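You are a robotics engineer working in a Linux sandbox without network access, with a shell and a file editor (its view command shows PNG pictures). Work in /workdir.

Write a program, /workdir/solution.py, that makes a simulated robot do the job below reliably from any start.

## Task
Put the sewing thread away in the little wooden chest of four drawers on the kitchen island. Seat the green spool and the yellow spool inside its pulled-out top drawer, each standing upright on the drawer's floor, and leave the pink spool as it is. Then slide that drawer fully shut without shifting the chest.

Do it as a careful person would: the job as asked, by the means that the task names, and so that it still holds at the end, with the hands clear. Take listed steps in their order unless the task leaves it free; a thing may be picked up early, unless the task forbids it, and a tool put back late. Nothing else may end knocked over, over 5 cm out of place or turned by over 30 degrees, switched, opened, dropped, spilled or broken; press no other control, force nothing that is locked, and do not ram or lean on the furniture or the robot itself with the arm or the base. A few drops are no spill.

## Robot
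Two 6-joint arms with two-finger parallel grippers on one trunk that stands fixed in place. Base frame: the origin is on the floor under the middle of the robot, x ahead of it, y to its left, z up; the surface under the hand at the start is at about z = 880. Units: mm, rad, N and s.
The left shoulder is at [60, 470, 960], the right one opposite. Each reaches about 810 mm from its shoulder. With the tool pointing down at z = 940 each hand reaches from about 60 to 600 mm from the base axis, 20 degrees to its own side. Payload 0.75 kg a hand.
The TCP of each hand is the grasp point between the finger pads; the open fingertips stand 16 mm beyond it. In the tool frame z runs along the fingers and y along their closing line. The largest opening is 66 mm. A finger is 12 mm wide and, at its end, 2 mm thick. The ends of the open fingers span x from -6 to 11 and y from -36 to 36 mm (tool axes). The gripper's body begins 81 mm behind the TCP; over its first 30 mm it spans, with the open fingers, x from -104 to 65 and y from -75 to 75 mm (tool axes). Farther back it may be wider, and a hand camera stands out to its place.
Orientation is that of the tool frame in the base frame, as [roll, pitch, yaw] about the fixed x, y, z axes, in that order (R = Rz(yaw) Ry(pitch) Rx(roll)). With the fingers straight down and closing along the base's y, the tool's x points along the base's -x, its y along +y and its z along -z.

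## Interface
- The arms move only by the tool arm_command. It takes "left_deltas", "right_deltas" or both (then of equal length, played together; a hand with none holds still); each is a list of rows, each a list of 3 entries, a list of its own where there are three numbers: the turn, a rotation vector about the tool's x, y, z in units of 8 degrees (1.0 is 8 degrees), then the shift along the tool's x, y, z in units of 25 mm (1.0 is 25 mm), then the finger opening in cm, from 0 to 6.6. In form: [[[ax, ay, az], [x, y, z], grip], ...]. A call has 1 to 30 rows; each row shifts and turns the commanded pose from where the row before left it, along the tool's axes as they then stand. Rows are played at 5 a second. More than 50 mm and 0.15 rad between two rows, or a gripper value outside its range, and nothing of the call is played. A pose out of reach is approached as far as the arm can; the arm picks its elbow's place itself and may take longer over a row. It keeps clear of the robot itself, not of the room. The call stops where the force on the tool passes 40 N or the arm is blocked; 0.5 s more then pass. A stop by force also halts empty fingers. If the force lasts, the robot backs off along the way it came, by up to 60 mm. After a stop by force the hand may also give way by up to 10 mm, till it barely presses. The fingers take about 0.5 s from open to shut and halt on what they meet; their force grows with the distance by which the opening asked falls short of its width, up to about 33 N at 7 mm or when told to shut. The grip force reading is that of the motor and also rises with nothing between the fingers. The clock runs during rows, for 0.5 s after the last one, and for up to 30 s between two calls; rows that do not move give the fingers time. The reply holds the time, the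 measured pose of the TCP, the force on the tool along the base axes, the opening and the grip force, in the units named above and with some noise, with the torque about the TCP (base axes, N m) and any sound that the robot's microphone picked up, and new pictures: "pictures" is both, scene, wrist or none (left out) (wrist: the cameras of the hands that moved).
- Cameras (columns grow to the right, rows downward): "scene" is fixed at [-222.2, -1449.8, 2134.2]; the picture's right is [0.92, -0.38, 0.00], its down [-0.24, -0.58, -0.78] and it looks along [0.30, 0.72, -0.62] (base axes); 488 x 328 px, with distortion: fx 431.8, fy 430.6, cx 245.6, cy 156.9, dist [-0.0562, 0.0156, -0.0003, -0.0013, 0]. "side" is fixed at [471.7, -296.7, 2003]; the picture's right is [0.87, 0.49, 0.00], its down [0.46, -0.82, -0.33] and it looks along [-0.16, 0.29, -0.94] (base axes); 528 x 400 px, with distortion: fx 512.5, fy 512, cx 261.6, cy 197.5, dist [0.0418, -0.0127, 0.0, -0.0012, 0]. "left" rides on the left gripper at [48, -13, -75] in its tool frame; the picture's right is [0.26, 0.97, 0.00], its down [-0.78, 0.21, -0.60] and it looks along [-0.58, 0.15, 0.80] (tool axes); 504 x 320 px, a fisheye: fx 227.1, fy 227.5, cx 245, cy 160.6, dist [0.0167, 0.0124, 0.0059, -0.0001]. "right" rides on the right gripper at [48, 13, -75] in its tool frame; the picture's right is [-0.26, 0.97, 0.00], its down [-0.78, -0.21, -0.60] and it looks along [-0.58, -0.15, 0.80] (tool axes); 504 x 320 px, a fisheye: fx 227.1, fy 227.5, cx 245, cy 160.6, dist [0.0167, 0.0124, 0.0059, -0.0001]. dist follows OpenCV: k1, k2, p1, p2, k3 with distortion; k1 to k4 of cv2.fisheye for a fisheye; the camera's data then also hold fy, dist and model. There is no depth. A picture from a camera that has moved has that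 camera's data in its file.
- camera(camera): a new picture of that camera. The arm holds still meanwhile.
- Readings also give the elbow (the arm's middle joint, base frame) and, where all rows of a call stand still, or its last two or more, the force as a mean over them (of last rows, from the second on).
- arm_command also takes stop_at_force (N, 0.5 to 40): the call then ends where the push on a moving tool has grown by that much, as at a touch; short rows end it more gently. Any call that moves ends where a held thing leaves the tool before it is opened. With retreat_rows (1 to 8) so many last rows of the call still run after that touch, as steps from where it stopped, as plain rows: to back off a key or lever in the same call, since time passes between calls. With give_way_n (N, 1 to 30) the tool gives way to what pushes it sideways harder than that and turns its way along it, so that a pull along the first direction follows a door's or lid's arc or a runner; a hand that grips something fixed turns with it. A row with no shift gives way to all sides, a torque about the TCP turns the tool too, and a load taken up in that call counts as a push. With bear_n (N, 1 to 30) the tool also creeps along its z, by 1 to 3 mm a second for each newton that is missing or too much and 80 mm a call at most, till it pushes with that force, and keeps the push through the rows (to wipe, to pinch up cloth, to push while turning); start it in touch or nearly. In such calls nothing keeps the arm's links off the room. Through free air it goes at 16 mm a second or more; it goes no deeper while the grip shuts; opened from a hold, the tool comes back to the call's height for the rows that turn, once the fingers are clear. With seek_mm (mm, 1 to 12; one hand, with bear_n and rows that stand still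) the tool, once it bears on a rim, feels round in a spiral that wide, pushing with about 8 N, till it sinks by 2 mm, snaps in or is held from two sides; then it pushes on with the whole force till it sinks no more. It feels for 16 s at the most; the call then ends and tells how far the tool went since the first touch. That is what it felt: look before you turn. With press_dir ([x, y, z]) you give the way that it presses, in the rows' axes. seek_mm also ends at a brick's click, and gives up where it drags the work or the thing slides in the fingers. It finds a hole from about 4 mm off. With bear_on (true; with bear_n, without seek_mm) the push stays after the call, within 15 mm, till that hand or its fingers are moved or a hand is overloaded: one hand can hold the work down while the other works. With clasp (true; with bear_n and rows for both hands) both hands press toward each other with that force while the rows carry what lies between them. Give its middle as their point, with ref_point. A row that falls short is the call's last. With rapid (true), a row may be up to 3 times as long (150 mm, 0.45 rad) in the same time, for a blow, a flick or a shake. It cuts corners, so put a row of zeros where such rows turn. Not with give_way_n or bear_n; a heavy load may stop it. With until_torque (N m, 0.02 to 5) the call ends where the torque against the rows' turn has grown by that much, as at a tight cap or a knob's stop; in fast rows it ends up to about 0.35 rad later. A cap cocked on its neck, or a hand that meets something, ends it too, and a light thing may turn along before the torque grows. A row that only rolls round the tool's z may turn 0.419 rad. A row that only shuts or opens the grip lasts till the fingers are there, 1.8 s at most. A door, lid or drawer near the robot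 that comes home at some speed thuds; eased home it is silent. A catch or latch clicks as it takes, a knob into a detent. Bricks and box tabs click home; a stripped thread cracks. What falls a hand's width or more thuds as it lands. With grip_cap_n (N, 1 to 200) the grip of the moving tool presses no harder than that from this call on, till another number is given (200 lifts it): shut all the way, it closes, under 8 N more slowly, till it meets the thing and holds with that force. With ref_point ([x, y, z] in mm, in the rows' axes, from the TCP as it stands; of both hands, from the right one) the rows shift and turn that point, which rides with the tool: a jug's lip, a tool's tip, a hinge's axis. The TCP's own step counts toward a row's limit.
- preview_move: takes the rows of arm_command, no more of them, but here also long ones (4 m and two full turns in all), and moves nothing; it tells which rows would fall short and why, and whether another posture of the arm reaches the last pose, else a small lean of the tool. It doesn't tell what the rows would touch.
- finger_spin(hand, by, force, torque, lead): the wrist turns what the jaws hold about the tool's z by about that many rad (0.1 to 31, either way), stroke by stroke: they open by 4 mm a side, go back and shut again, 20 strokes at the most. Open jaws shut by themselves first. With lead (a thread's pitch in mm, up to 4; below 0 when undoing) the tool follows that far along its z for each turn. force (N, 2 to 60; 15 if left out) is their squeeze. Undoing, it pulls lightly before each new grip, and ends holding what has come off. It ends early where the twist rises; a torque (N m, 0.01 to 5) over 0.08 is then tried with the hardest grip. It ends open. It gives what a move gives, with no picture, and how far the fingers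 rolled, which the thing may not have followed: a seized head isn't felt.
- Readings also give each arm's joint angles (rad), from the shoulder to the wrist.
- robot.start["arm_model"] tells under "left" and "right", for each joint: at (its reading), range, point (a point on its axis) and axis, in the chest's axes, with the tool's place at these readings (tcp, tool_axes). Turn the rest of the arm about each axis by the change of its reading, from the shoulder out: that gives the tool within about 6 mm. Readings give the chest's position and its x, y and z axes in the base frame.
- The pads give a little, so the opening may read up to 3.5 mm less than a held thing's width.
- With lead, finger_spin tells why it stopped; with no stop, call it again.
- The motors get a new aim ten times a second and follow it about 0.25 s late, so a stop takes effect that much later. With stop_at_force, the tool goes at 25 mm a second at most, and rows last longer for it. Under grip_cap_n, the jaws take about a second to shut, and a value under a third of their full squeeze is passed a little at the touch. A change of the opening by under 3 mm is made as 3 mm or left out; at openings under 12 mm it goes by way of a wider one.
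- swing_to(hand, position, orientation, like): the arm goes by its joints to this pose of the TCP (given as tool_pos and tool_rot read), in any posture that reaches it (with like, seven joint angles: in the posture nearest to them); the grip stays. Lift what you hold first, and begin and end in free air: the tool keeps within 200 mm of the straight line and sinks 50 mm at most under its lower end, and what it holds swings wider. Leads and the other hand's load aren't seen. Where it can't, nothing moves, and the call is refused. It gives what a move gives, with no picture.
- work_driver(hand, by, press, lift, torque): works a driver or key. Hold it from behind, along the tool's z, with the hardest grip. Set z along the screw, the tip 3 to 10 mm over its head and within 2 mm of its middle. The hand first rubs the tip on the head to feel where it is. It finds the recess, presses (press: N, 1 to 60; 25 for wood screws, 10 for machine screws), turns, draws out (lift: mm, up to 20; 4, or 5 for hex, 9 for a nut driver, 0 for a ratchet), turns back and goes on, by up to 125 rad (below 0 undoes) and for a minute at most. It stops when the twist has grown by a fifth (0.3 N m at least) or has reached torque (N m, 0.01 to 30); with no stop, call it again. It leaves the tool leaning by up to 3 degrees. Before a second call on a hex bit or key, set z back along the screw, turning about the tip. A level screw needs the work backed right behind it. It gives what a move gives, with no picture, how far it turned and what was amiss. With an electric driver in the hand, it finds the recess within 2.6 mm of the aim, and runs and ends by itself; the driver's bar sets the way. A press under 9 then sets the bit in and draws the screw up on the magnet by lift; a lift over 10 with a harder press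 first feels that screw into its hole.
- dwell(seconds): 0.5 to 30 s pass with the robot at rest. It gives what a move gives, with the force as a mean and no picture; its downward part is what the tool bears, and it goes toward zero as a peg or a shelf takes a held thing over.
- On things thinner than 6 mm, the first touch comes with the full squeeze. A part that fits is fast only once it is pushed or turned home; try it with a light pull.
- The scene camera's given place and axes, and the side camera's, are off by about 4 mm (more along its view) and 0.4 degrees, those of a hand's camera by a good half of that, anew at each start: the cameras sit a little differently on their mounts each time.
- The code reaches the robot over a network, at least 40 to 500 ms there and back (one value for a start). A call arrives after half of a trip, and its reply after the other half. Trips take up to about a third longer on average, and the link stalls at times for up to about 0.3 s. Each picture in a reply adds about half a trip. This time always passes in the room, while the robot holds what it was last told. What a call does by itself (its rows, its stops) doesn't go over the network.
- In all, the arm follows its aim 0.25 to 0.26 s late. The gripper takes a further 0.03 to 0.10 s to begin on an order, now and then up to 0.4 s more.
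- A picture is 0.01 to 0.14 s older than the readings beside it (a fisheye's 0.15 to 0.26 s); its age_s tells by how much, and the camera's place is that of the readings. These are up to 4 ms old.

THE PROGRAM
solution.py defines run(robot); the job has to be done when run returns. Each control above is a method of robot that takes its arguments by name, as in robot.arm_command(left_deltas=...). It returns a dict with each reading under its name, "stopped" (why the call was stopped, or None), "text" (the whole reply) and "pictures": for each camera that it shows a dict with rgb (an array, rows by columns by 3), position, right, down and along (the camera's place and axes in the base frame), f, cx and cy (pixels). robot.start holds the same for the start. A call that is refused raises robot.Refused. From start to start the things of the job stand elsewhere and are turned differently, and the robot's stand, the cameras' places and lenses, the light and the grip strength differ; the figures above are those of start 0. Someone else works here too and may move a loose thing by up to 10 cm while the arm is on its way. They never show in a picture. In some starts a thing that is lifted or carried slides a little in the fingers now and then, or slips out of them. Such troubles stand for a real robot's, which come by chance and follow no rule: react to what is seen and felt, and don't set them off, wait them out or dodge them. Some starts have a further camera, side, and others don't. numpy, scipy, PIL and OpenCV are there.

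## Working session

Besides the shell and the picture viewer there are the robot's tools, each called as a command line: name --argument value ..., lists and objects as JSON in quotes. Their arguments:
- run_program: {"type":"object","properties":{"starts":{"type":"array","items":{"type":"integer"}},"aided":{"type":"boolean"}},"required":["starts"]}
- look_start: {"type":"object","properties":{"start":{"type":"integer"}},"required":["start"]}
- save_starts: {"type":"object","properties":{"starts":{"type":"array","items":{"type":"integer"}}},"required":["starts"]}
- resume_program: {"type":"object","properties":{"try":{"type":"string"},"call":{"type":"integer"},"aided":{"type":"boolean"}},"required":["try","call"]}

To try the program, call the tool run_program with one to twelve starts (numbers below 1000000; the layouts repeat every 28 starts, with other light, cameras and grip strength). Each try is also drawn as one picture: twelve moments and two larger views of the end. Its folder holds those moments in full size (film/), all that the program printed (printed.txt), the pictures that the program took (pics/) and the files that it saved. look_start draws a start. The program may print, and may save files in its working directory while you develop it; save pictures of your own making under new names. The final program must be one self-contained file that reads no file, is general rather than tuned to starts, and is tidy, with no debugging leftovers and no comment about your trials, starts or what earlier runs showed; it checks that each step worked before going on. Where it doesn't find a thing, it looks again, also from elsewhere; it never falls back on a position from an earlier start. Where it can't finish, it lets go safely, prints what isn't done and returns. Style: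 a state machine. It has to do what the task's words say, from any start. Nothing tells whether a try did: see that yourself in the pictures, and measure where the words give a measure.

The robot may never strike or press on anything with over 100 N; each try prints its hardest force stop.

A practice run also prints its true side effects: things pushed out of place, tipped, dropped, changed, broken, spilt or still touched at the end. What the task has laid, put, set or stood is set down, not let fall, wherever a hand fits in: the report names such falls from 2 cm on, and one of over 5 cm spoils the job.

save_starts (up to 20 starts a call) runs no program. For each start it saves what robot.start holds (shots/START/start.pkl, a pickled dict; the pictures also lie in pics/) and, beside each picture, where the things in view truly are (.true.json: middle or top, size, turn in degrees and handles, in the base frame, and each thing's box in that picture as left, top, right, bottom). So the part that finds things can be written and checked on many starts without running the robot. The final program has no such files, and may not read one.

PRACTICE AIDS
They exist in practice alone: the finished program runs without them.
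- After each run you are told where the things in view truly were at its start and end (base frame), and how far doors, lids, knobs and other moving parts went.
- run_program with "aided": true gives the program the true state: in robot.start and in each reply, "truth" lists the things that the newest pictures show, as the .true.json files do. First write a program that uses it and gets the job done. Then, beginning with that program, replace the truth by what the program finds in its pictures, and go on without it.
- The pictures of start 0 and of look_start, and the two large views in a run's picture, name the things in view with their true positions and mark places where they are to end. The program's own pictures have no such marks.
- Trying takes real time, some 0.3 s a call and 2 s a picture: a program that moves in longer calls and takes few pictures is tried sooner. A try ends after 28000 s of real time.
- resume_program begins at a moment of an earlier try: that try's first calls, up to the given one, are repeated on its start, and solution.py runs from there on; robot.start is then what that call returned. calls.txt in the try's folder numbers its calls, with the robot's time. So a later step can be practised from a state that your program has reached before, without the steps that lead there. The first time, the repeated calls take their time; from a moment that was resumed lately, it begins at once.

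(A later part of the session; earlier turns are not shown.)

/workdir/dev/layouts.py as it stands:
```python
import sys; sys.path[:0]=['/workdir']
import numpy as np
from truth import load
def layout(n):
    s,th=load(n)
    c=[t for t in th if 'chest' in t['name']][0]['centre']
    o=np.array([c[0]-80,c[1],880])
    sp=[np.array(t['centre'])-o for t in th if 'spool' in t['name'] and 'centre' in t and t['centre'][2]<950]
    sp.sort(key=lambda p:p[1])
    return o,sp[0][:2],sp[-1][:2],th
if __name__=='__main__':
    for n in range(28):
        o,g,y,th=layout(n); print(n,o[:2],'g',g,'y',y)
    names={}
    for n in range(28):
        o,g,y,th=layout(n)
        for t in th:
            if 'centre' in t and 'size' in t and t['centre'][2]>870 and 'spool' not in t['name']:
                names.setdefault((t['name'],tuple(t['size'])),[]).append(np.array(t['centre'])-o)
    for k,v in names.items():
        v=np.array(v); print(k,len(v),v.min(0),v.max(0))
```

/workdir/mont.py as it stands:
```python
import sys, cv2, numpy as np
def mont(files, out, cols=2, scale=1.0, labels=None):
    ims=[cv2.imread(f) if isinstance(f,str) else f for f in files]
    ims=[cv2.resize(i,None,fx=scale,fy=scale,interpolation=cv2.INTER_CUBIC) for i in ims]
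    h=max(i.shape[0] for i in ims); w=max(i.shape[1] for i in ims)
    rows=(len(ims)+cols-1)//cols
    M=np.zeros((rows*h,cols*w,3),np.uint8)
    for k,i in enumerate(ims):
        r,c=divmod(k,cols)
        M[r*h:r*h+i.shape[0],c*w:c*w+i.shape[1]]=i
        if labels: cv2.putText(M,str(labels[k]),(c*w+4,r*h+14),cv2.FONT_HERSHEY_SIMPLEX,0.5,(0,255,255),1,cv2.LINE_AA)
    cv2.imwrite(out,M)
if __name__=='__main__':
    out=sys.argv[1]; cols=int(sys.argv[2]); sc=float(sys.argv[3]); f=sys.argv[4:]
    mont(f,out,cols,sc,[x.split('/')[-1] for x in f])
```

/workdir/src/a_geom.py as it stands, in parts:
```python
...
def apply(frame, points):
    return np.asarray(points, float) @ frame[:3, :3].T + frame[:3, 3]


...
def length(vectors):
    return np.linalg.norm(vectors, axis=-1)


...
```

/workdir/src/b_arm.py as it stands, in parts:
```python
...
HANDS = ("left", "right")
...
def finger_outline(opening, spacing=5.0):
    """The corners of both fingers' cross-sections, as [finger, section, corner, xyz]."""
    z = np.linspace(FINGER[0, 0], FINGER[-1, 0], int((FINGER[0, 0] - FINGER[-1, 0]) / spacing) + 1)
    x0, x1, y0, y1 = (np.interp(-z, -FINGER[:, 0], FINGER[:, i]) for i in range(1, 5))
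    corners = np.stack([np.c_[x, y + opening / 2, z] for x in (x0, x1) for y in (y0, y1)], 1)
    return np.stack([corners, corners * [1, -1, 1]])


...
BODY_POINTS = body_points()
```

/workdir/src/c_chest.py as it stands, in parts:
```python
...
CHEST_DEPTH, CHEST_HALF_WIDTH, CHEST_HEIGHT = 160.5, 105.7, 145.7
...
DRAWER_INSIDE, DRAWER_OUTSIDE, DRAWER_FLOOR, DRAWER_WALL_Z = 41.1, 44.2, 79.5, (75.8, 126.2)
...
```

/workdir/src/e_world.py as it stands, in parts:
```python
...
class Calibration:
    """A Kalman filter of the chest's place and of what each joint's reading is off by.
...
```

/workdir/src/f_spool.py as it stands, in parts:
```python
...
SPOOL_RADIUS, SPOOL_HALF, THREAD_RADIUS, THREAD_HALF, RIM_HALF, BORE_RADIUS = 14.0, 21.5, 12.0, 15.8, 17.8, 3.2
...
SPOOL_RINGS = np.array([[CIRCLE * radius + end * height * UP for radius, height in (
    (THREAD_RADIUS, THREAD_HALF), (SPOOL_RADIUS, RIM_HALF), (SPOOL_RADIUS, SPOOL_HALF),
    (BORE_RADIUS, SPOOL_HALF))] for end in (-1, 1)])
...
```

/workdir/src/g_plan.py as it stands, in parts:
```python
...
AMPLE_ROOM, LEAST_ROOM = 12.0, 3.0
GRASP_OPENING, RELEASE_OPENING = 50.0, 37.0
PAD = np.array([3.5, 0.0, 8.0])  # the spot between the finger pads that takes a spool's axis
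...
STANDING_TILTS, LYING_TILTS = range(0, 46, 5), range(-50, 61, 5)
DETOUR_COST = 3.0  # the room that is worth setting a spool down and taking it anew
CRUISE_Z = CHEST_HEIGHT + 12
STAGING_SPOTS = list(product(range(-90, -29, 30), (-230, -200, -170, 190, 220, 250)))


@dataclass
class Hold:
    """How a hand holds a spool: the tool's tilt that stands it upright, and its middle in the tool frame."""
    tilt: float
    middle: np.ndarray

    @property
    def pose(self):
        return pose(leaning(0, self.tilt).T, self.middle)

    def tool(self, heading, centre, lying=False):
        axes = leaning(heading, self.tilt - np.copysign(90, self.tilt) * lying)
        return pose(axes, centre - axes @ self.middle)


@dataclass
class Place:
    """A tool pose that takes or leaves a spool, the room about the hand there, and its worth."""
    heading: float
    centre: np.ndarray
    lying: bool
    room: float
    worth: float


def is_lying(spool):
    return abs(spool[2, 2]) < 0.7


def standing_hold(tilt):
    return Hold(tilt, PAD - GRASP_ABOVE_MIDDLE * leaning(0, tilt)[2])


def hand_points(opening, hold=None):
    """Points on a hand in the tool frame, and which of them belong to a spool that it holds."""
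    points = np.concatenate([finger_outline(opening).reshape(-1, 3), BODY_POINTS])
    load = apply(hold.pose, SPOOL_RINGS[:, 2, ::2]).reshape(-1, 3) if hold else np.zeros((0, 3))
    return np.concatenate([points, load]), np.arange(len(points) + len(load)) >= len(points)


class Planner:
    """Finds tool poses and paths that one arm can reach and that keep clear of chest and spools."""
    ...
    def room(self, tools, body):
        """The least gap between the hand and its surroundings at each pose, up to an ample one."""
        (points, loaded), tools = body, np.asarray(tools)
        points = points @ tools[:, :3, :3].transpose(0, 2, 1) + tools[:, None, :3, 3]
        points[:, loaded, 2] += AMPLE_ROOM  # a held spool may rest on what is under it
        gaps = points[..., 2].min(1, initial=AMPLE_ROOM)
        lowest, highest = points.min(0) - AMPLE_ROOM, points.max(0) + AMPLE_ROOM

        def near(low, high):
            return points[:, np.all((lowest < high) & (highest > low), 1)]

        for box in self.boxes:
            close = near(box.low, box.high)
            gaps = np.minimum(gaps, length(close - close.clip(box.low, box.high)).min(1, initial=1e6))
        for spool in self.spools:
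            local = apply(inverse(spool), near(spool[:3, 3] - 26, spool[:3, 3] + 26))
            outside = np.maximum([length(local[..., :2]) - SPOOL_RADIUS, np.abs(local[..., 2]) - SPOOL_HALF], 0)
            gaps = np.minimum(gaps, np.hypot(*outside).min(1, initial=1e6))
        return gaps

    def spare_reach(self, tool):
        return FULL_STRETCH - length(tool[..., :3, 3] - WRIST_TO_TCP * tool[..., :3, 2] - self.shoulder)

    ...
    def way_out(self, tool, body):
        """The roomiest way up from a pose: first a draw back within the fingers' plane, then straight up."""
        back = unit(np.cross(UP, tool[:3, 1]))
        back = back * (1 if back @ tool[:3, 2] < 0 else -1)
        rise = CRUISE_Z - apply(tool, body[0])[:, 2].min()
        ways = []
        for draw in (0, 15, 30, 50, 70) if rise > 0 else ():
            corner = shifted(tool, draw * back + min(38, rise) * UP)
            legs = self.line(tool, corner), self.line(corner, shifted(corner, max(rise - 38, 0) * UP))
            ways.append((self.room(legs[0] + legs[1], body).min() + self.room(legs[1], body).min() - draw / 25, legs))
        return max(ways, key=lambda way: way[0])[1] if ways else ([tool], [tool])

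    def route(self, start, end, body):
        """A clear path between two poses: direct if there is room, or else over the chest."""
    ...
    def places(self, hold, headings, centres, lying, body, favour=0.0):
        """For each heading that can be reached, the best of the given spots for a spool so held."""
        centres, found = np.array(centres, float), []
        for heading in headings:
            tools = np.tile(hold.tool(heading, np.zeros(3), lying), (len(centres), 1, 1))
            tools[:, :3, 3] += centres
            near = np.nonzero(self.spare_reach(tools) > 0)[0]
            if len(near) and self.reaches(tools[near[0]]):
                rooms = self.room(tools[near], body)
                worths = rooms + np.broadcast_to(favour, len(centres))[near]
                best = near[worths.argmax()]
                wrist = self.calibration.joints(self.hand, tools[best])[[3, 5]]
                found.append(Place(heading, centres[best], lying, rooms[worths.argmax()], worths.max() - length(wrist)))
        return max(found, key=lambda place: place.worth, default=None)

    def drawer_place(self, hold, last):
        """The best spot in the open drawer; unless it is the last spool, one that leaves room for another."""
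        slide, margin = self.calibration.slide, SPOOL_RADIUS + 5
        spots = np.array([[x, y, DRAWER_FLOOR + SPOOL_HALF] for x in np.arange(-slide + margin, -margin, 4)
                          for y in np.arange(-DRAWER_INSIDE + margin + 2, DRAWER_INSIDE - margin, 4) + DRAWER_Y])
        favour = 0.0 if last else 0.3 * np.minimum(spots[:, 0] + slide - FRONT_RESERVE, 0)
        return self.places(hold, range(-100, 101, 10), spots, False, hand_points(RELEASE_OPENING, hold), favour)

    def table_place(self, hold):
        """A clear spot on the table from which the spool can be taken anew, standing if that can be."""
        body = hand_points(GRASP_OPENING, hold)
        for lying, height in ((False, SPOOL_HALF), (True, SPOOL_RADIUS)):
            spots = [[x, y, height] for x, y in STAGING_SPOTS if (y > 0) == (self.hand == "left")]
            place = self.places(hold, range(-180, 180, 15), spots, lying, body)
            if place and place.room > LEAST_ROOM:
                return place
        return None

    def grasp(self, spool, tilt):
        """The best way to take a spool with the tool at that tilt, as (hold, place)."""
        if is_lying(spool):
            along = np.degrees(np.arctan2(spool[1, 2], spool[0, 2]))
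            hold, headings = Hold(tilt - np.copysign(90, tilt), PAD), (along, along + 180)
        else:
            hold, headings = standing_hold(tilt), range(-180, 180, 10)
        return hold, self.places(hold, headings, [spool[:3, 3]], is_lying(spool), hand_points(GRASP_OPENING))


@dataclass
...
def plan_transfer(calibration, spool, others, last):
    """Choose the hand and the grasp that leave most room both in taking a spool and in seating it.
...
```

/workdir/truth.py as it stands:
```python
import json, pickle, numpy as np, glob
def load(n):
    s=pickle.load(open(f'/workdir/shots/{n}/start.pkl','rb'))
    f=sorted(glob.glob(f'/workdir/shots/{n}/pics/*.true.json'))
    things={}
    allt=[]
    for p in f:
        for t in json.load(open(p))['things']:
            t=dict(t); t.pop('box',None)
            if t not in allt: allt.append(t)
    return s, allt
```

```bash
cd /workdir && python3 - <<'EOF'
p='src/g_plan.py'; s=open(p).read()
s=s.replace("GRASP_OPENING, RELEASE_OPENING = 50.0, 37.0","GRASP_OPENING, RELEASE_OPENING = 44.0, 37.0")
open(p,'w').write(s)
EOF
cd dev && cat > t18.py <<'EOF'
from lib import *
from layouts import layout
up=lambda x,y,z=DRAWER_FLOOR:pose(np.eye(3),[x,y,z+SPOOL_HALF])
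def clutter_gap(o,th,T):
    P=apply(T,hand_points(GRASP_OPENING)[0]); g=99
    for t in th:
        if t['name'] in('noodle bowl','ice dish'):
            c=np.array(t['centre'])-o; R,H=t['size'][0]/2,t['size'][2]; r=length(P[:,:2]-c[:2]); z=P[:,2]
            rad=R*(0.55+0.45*np.sqrt(np.clip(z/H,0,1)))
            g=min(g,np.where(z<H,r-rad,np.hypot(np.maximum(r-R,0),z-H)).min())
    return g
if __name__=='__main__':
  for n in map(int,sys.argv[1:]):
    o,g,y,th=layout(n); C=Calibration(); C.state[:2]=o[:2]; others=[up(1,58)]; line=f'{n:2d}'; t=time.time()
    for sp,rest,last in ((g,[up(*y,0)],False),(y,[],True)):
        p=plan_transfer(C,up(*sp,0),others+rest,last)
        if p is None: line+=' | NONE'; continue
        P=Planner(C,p.hand,others+rest); l=P.drawer_place(p.hold,last) if p.to_drawer else P.table_place(p.hold)
        body=hand_points(25,p.hold); a,b=p.hold.tool(p.take.heading,p.take.centre),p.hold.tool(l.heading,l.centre)
        path=P.route(a,b,body)
        line+=f' | {p.hand[0]}{"D" if p.to_drawer else "T"} t{p.hold.tilt} h{p.take.heading} r{p.take.room:.0f} c{clutter_gap(o,th,a):.0f} >h{l.heading} {l.centre[0]:.0f},{l.centre[1]:.0f} r{l.room:.0f} s{P.spare_reach(b):.0f} p{P.room(path,body).min():.0f}'
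        others.append(up(*l.centre[:2]))
    print(line,flush=True)
EOF
(python3 t18.py $(seq 0 13) > /tmp/a.txt & python3 t18.py $(seq 14 27) > /tmp/b.txt; wait); cat /tmp/a.txt /tmp/b.txt
```

```text
 0 | rD t20 h70 r12 c99 >h60 -49,54 r11 s49 p12 | lD t0 h-40 r12 c41 >h0 -89,50 r9 s3 p9
 1 | rD t20 h40 r12 c99 >h60 -49,54 r11 s49 p12 | lD t10 h-110 r11 c99 >h0 -85,50 r8 s18 p8
 2 | rT t20 h40 r12 c99 >h45 -90,-230 r12 s205 p12 | lD t25 h-70 r12 c99 >h-70 -49,38 r12 s97 p12
 3 | rD t20 h30 r12 c99 >h60 -49,54 r11 s10 p12 | lD t0 h-50 r12 c99 >h0 -89,50 r9 s42 p9
 4 | rD t20 h40 r12 c99 >h60 -49,54 r11 s49 p12 | lD t0 h-40 r12 c56 >h0 -89,50 r9 s3 p9
 5 | rD t25 h50 r12 c99 >h60 -49,58 r11 s0 p12 | lD t0 h90 r12 c99 >h0 -85,50 r9 s13 p9
 6 | rD t25 h30 r12 c99 >h60 -49,58 r11 s0 p12 | lD t10 h-90 r9 c99 >h0 -85,50 r9 s34 p9
 7 | rD t25 h70 r12 c-1 >h60 -49,58 r11 s64 p12 | lD t5 h-50 r12 c99 >h0 -85,50 r9 s10 p9
 8 | rD t25 h30 r12 c99 >h60 -49,58 r11 s0 p12 | lT t40 h-40 r12 c82 >h-30 -90,190 r12 s279 p12
 9 | rD t20 h50 r12 c99 >h60 -49,54 r11 s10 p12 | lT t45 h-90 r7 c99 >h-60 -90,190 r12 s327 p10
10 | rD t25 h20 r12 c99 >h60 -49,58 r11 s0 p12 | lT t30 h-60 r12 c99 >h-45 -90,190 r12 s247 p12
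11 | rD t20 h30 r12 c99 >h60 -49,54 r11 s10 p12 | lD t0 h-40 r12 c69 >h0 -89,50 r9 s42 p9
12 | rD t20 h40 r12 c93 >h60 -49,54 r11 s10 p12 | lD t0 h-30 r12 c66 >h0 -89,50 r9 s42 p9
13 | rD t20 h50 r12 c99 >h60 -49,54 r11 s10 p12 | lD t0 h-30 r12 c40 >h0 -89,50 r9 s42 p9
14 | rD t20 h20 r12 c99 >h60 -49,54 r11 s49 p12 | lD t0 h-40 r12 c60 >h0 -89,50 r9 s3 p9
15 | rD t30 h50 r12 c99 >h80 -53,54 r11 s2 p11 | lD t0 h-90 r11 c99 >h0 -89,50 r8 s78 p8
16 | rD t20 h20 r12 c99 >h60 -49,54 r11 s49 p12 | lT t45 h-90 r9 c99 >h-30 -90,190 r12 s285 p11
17 | rD t20 h30 r12 c99 >h60 -49,54 r11 s49 p12 | lD t5 h-110 r12 c99 >h0 -85,50 r8 s10 p8
18 | rD t20 h50 r12 c99 >h60 -49,54 r11 s10 p12 | lD t0 h-40 r12 c81 >h0 -89,50 r9 s42 p9
19 | rD t30 h50 r12 c99 >h80 -53,54 r11 s2 p11 | lD t0 h-30 r12 c89 >h0 -89,50 r8 s78 p8
20 | rD t20 h50 r12 c99 >h60 -49,54 r11 s10 p12 | lD t0 h-80 r11 c99 >h0 -89,50 r9 s42 p9
21 | rD t20 h60 r12 c99 >h60 -49,54 r11 s10 p12 | lD t0 h-80 r11 c99 >h0 -89,50 r9 s42 p9
22 | rD t25 h50 r12 c99 >h60 -49,58 r11 s0 p12 | lT t30 h-90 r12 c99 >h-45 -90,190 r12 s247 p12
23 | rD t20 h50 r12 c99 >h60 -49,54 r11 s49 p12 | lD t0 h-40 r12 c82 >h0 -89,50 r9 s3 p9
24 | rT t5 h30 r12 c99 >h45 -90,-230 r12 s151 p12 | lT t45 h-90 r12 c99 >h-15 -90,190 r12 s315 p12
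25 | rD t30 h60 r12 c99 >h80 -53,54 r11 s2 p11 | lD t0 h-30 r12 c53 >h0 -89,50 r8 s78 p8
26 | rD t20 h40 r12 c99 >h60 -49,54 r11 s10 p12 | lD t0 h-90 r11 c99 >h0 -89,50 r9 s42 p9
27 | rD t20 h30 r12 c99 >h60 -49,54 r11 s10 p12 | lT t35 h-40 r12 c86 >h-45 -90,190 r12 s298 p12
```

```bash
cd /workdir && python3 - <<'EOF'
p='src/g_plan.py'; s=open(p).read()
s=s.replace('''CRUISE_Z = CHEST_HEIGHT + 12
STAGING_SPOTS = list(product(range(-90, -29, 30), (-230, -200, -170, 190, 220, 250)))
''','''STANDOFF, CRUISE_Z = 45.0, CHEST_HEIGHT + 20
STAGING_SPOTS = ((-80, 220), (-80, -210), (-100, -100), (-30, 260))
''')
s=s.replace('''def hand_points(opening, hold=None):
    """Points on a hand in the tool frame, and which of them belong to a spool that it holds."""
    points = np.concatenate([finger_outline(opening).reshape(-1, 3), BODY_POINTS])
    load = apply(hold.pose, SPOOL_RINGS[:, 2, ::2]).reshape(-1, 3) if hold else np.zeros((0, 3))
    return np.concatenate([points, load]), np.arange(len(points) + len(load)) >= len(points)
''','''def hand_points(opening, hold=None, resting=True):
    """Points on a hand and its spool in the tool frame, and which of them may rest on a support."""
    points = np.concatenate([finger_outline(opening).reshape(-1, 3), BODY_POINTS])
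    load = apply(hold.pose, SPOOL_RINGS[:, 2, ::2]).reshape(-1, 3) if hold else np.zeros((0, 3))
    return np.concatenate([points, load]), resting & (np.arange(len(points) + len(load)) >= len(points))
''')
s=s.replace('''        (points, loaded), tools = body, np.asarray(tools)''','''        (points, resting), tools = body, np.asarray(tools)''')
s=s.replace('''        points[:, loaded, 2] += AMPLE_ROOM  # a held spool may rest on what is under it''','''        points[:, resting, 2] += AMPLE_ROOM''')
s=s.replace("min(38, rise)","min(STANDOFF, rise)").replace("max(rise - 38, 0)","max(rise - STANDOFF, 0)")
s=s.replace('''                worths = rooms + np.broadcast_to(favour, len(centres))[near]''','''                stretch = np.maximum(1 - self.spare_reach(tools[near]) / 15, 0)
                worths = rooms - stretch + np.broadcast_to(favour, len(centres))[near]''')
a=s.index("    def table_place"); b=s.index("    def grasp")
s=s[:a]+'''    def table_place(self, hold, spots):
        """The best of the given spots on the table; the spool is stood there if it can be, or else laid."""
        body = hand_points(GRASP_OPENING, hold)
        for lying, height in ((False, SPOOL_HALF), (True, SPOOL_RADIUS)):
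            place = self.places(hold, range(-180, 180, 15), [[x, y, height] for x, y in spots], lying, body)
            if place:
                return place
        return None

'''+s[b:]
s=s.replace('''        return max(found, key=lambda place: place.worth, default=None)''','''        return best_of(place for place in found if place.room > LEAST_ROOM)''')
s=s.replace('''def is_lying(spool):''','''def best_of(options):
    return max(filter(None, options), key=lambda option: option.worth, default=None)


def is_lying(spool):''')
a=s.index("@dataclass\nclass Plan:")
s=s[:a]+'''@dataclass
class Plan:
    hand: str
    hold: Hold
    take: Place
    staging: tuple  # the spot on the table that the spool goes to first, if any
    worth: float


def plan_transfer(calibration, spool, others, last, detour_cost):
    """Choose the hand and the grasp that leave most room both in taking a spool and in seating it.

    Where no grasp serves well for both, the spool is first moved to a clear spot on the table.
    """
    planners = [Planner(calibration, hand, others) for hand in HANDS]
    seats = {(planner, tilt): planner.drawer_place(standing_hold(tilt), last)
             for planner, tilt in product(planners, STANDING_TILTS)}

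    def together(first, second):
        return min(first.worth, second.worth) + 0.1 * (first.worth + second.worth - 2 * AMPLE_ROOM)

    def direct(start):
        options = [(planner.hand, *planner.grasp(start, tilt), seat) for (planner, tilt), seat in seats.items() if seat]
        return best_of(Plan(hand, hold, take, None, together(take, seat)) for hand, hold, take, seat in options if take)

    plans = [None if is_lying(spool) else direct(spool)]
    if not plans[0] or plans[0].worth < AMPLE_ROOM - detour_cost - 1:
        grasps = [(planner, *planner.grasp(spool, tilt))
                  for planner, tilt in product(planners, LYING_TILTS if is_lying(spool) else STANDING_TILTS)]
        for spot in STAGING_SPOTS:
            onward = direct(pose(np.eye(3), [*spot, SPOOL_HALF]))
            for planner, hold, take in grasps if onward else ():
                place = take and planner.table_place(hold, [spot])
                if place:
                    cost = detour_cost + 20 * place.lying + length(place.centre - take.centre) / 500
                    worth = min(together(take, place), onward.worth) + 0.1 * (together(take, place) - AMPLE_ROOM)
                    plans.append(Plan(planner.hand, hold, take, spot, worth - cost))
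    return best_of(plans)
'''
s=s.replace('''            hold, headings = standing_hold(tilt), range(-180, 180, 10)
        return hold, self.places(hold, headings, [spool[:3, 3]], is_lying(spool), hand_points(GRASP_OPENING))''','''            hold, headings = standing_hold(tilt), range(-180, 180, 10)
        own_side = (spool[1, 3] > 0) == (self.hand == "left")
        return hold, self.places(hold, headings, [spool[:3, 3]], is_lying(spool), hand_points(GRASP_OPENING),
                                 0.0 if own_side else -2.0)''')
open(p,'w').write(s)
s=open('dev/t18.py').read()
s=s.replace("others+rest,last)\n","others+rest,last,DETOUR_COST)\n").replace("if p.to_drawer else P.table_place(p.hold)","if not p.staging else P.table_place(p.hold,[p.staging])").replace('"D" if p.to_drawer else "T"','"T" if p.staging else "D"')
s=s.replace("print(line,flush=True)","print(line,round(time.time()-t),flush=True)").replace("path=P.route(a,b,body)","path=sum(P.way_out(a,body),[])+sum(P.way_out(b,body),[])")
open('dev/t18.py','w').write(s)
EOF
cd dev; (python3 t18.py 0 1 2 5 6 7 8 9 10 > /tmp/a.txt & python3 t18.py 13 15 16 19 22 23 24 25 27 > /tmp/b.txt; wait); cat /tmp/a.txt /tmp/b.txt
```

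```text
 0 | rD t20 h70 r12 c99 >h60 -49,54 r11 s49 p12 | lD t10 h-40 r12 c38 >h0 -85,50 r8 s18 p8 5
 1 | rD t20 h40 r12 c99 >h60 -49,54 r11 s49 p12 | lD t10 h-110 r11 c99 >h0 -85,50 r8 s18 p8 4
 2 | rT t20 h40 r12 c99 >h60 -100,-100 r12 s120 p12 | lD t25 h-70 r12 c99 >h-70 -49,38 r12 s97 p12 4
 5 | rD t25 h50 r12 c99 >h60 -49,58 r11 s0 p12 | lD t0 h90 r12 c99 >h0 -85,50 r9 s13 p9 4
 6 | rD t25 h30 r12 c99 >h60 -49,58 r11 s0 p12 | lD t10 h-90 r9 c99 >h0 -85,50 r9 s34 p9 4
 7 | rD t25 h70 r12 c-1 >h60 -49,58 r11 s64 p12 | lD t5 h-50 r12 c99 >h0 -85,50 r9 s10 p9 5
 8 | rD t25 h30 r12 c99 >h60 -49,58 r11 s0 p12 | lT t30 h-50 r12 c99 >h-30 -30,260 r12 s239 p12 3
 9 | rD t25 h50 r12 c99 >h60 -49,58 r11 s25 p12 | lT t45 h-90 r7 c99 >h-60 -80,220 r12 s335 p10 4
10 | rD t25 h20 r12 c99 >h60 -49,58 r11 s0 p12 | lT t30 h-60 r12 c99 >h-30 -30,260 r12 s239 p12 3
13 | rD t25 h50 r12 c99 >h60 -49,58 r11 s25 p12 | lD t0 h-30 r12 c40 >h0 -85,50 r9 s40 p9 3
15 | rD t30 h50 r12 c99 >h80 -53,54 r11 s2 p12 | lD t0 h-90 r11 c99 >h0 -89,50 r8 s78 p8 4
16 | rD t20 h20 r12 c99 >h60 -49,54 r11 s49 p12 | lT t45 h-90 r9 c99 >h-60 -80,220 r12 s308 p10 3
19 | lD t25 h-40 r12 c99 >h-70 -49,38 r12 s129 p12 | lD t0 h-30 r12 c89 >h0 -85,50 r10 s76 p10 3
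22 | rD t25 h50 r12 c99 >h60 -49,58 r11 s0 p12 | lT t30 h-90 r12 c99 >h-30 -80,220 r12 s256 p12 4
23 | rD t20 h50 r12 c99 >h60 -49,54 r11 s49 p12 | lD t10 h-40 r12 c66 >h0 -85,50 r8 s18 p8 5
24 | rT t5 h30 r12 c99 >h60 -100,-100 r12 s66 p12 | lD t40 h-90 r9 c99 >h-90 -57,38 r9 s124 p12 5
25 | lD t25 h0 r12 c99 >h-70 -49,38 r12 s129 p12 | lD t0 h-30 r12 c53 >h0 -85,50 r10 s76 p10 3
27 | rD t25 h30 r12 c99 >h60 -49,58 r11 s25 p12 | lT t35 h-40 r12 c86 >h-30 -30,260 r12 s296 p12 4
```

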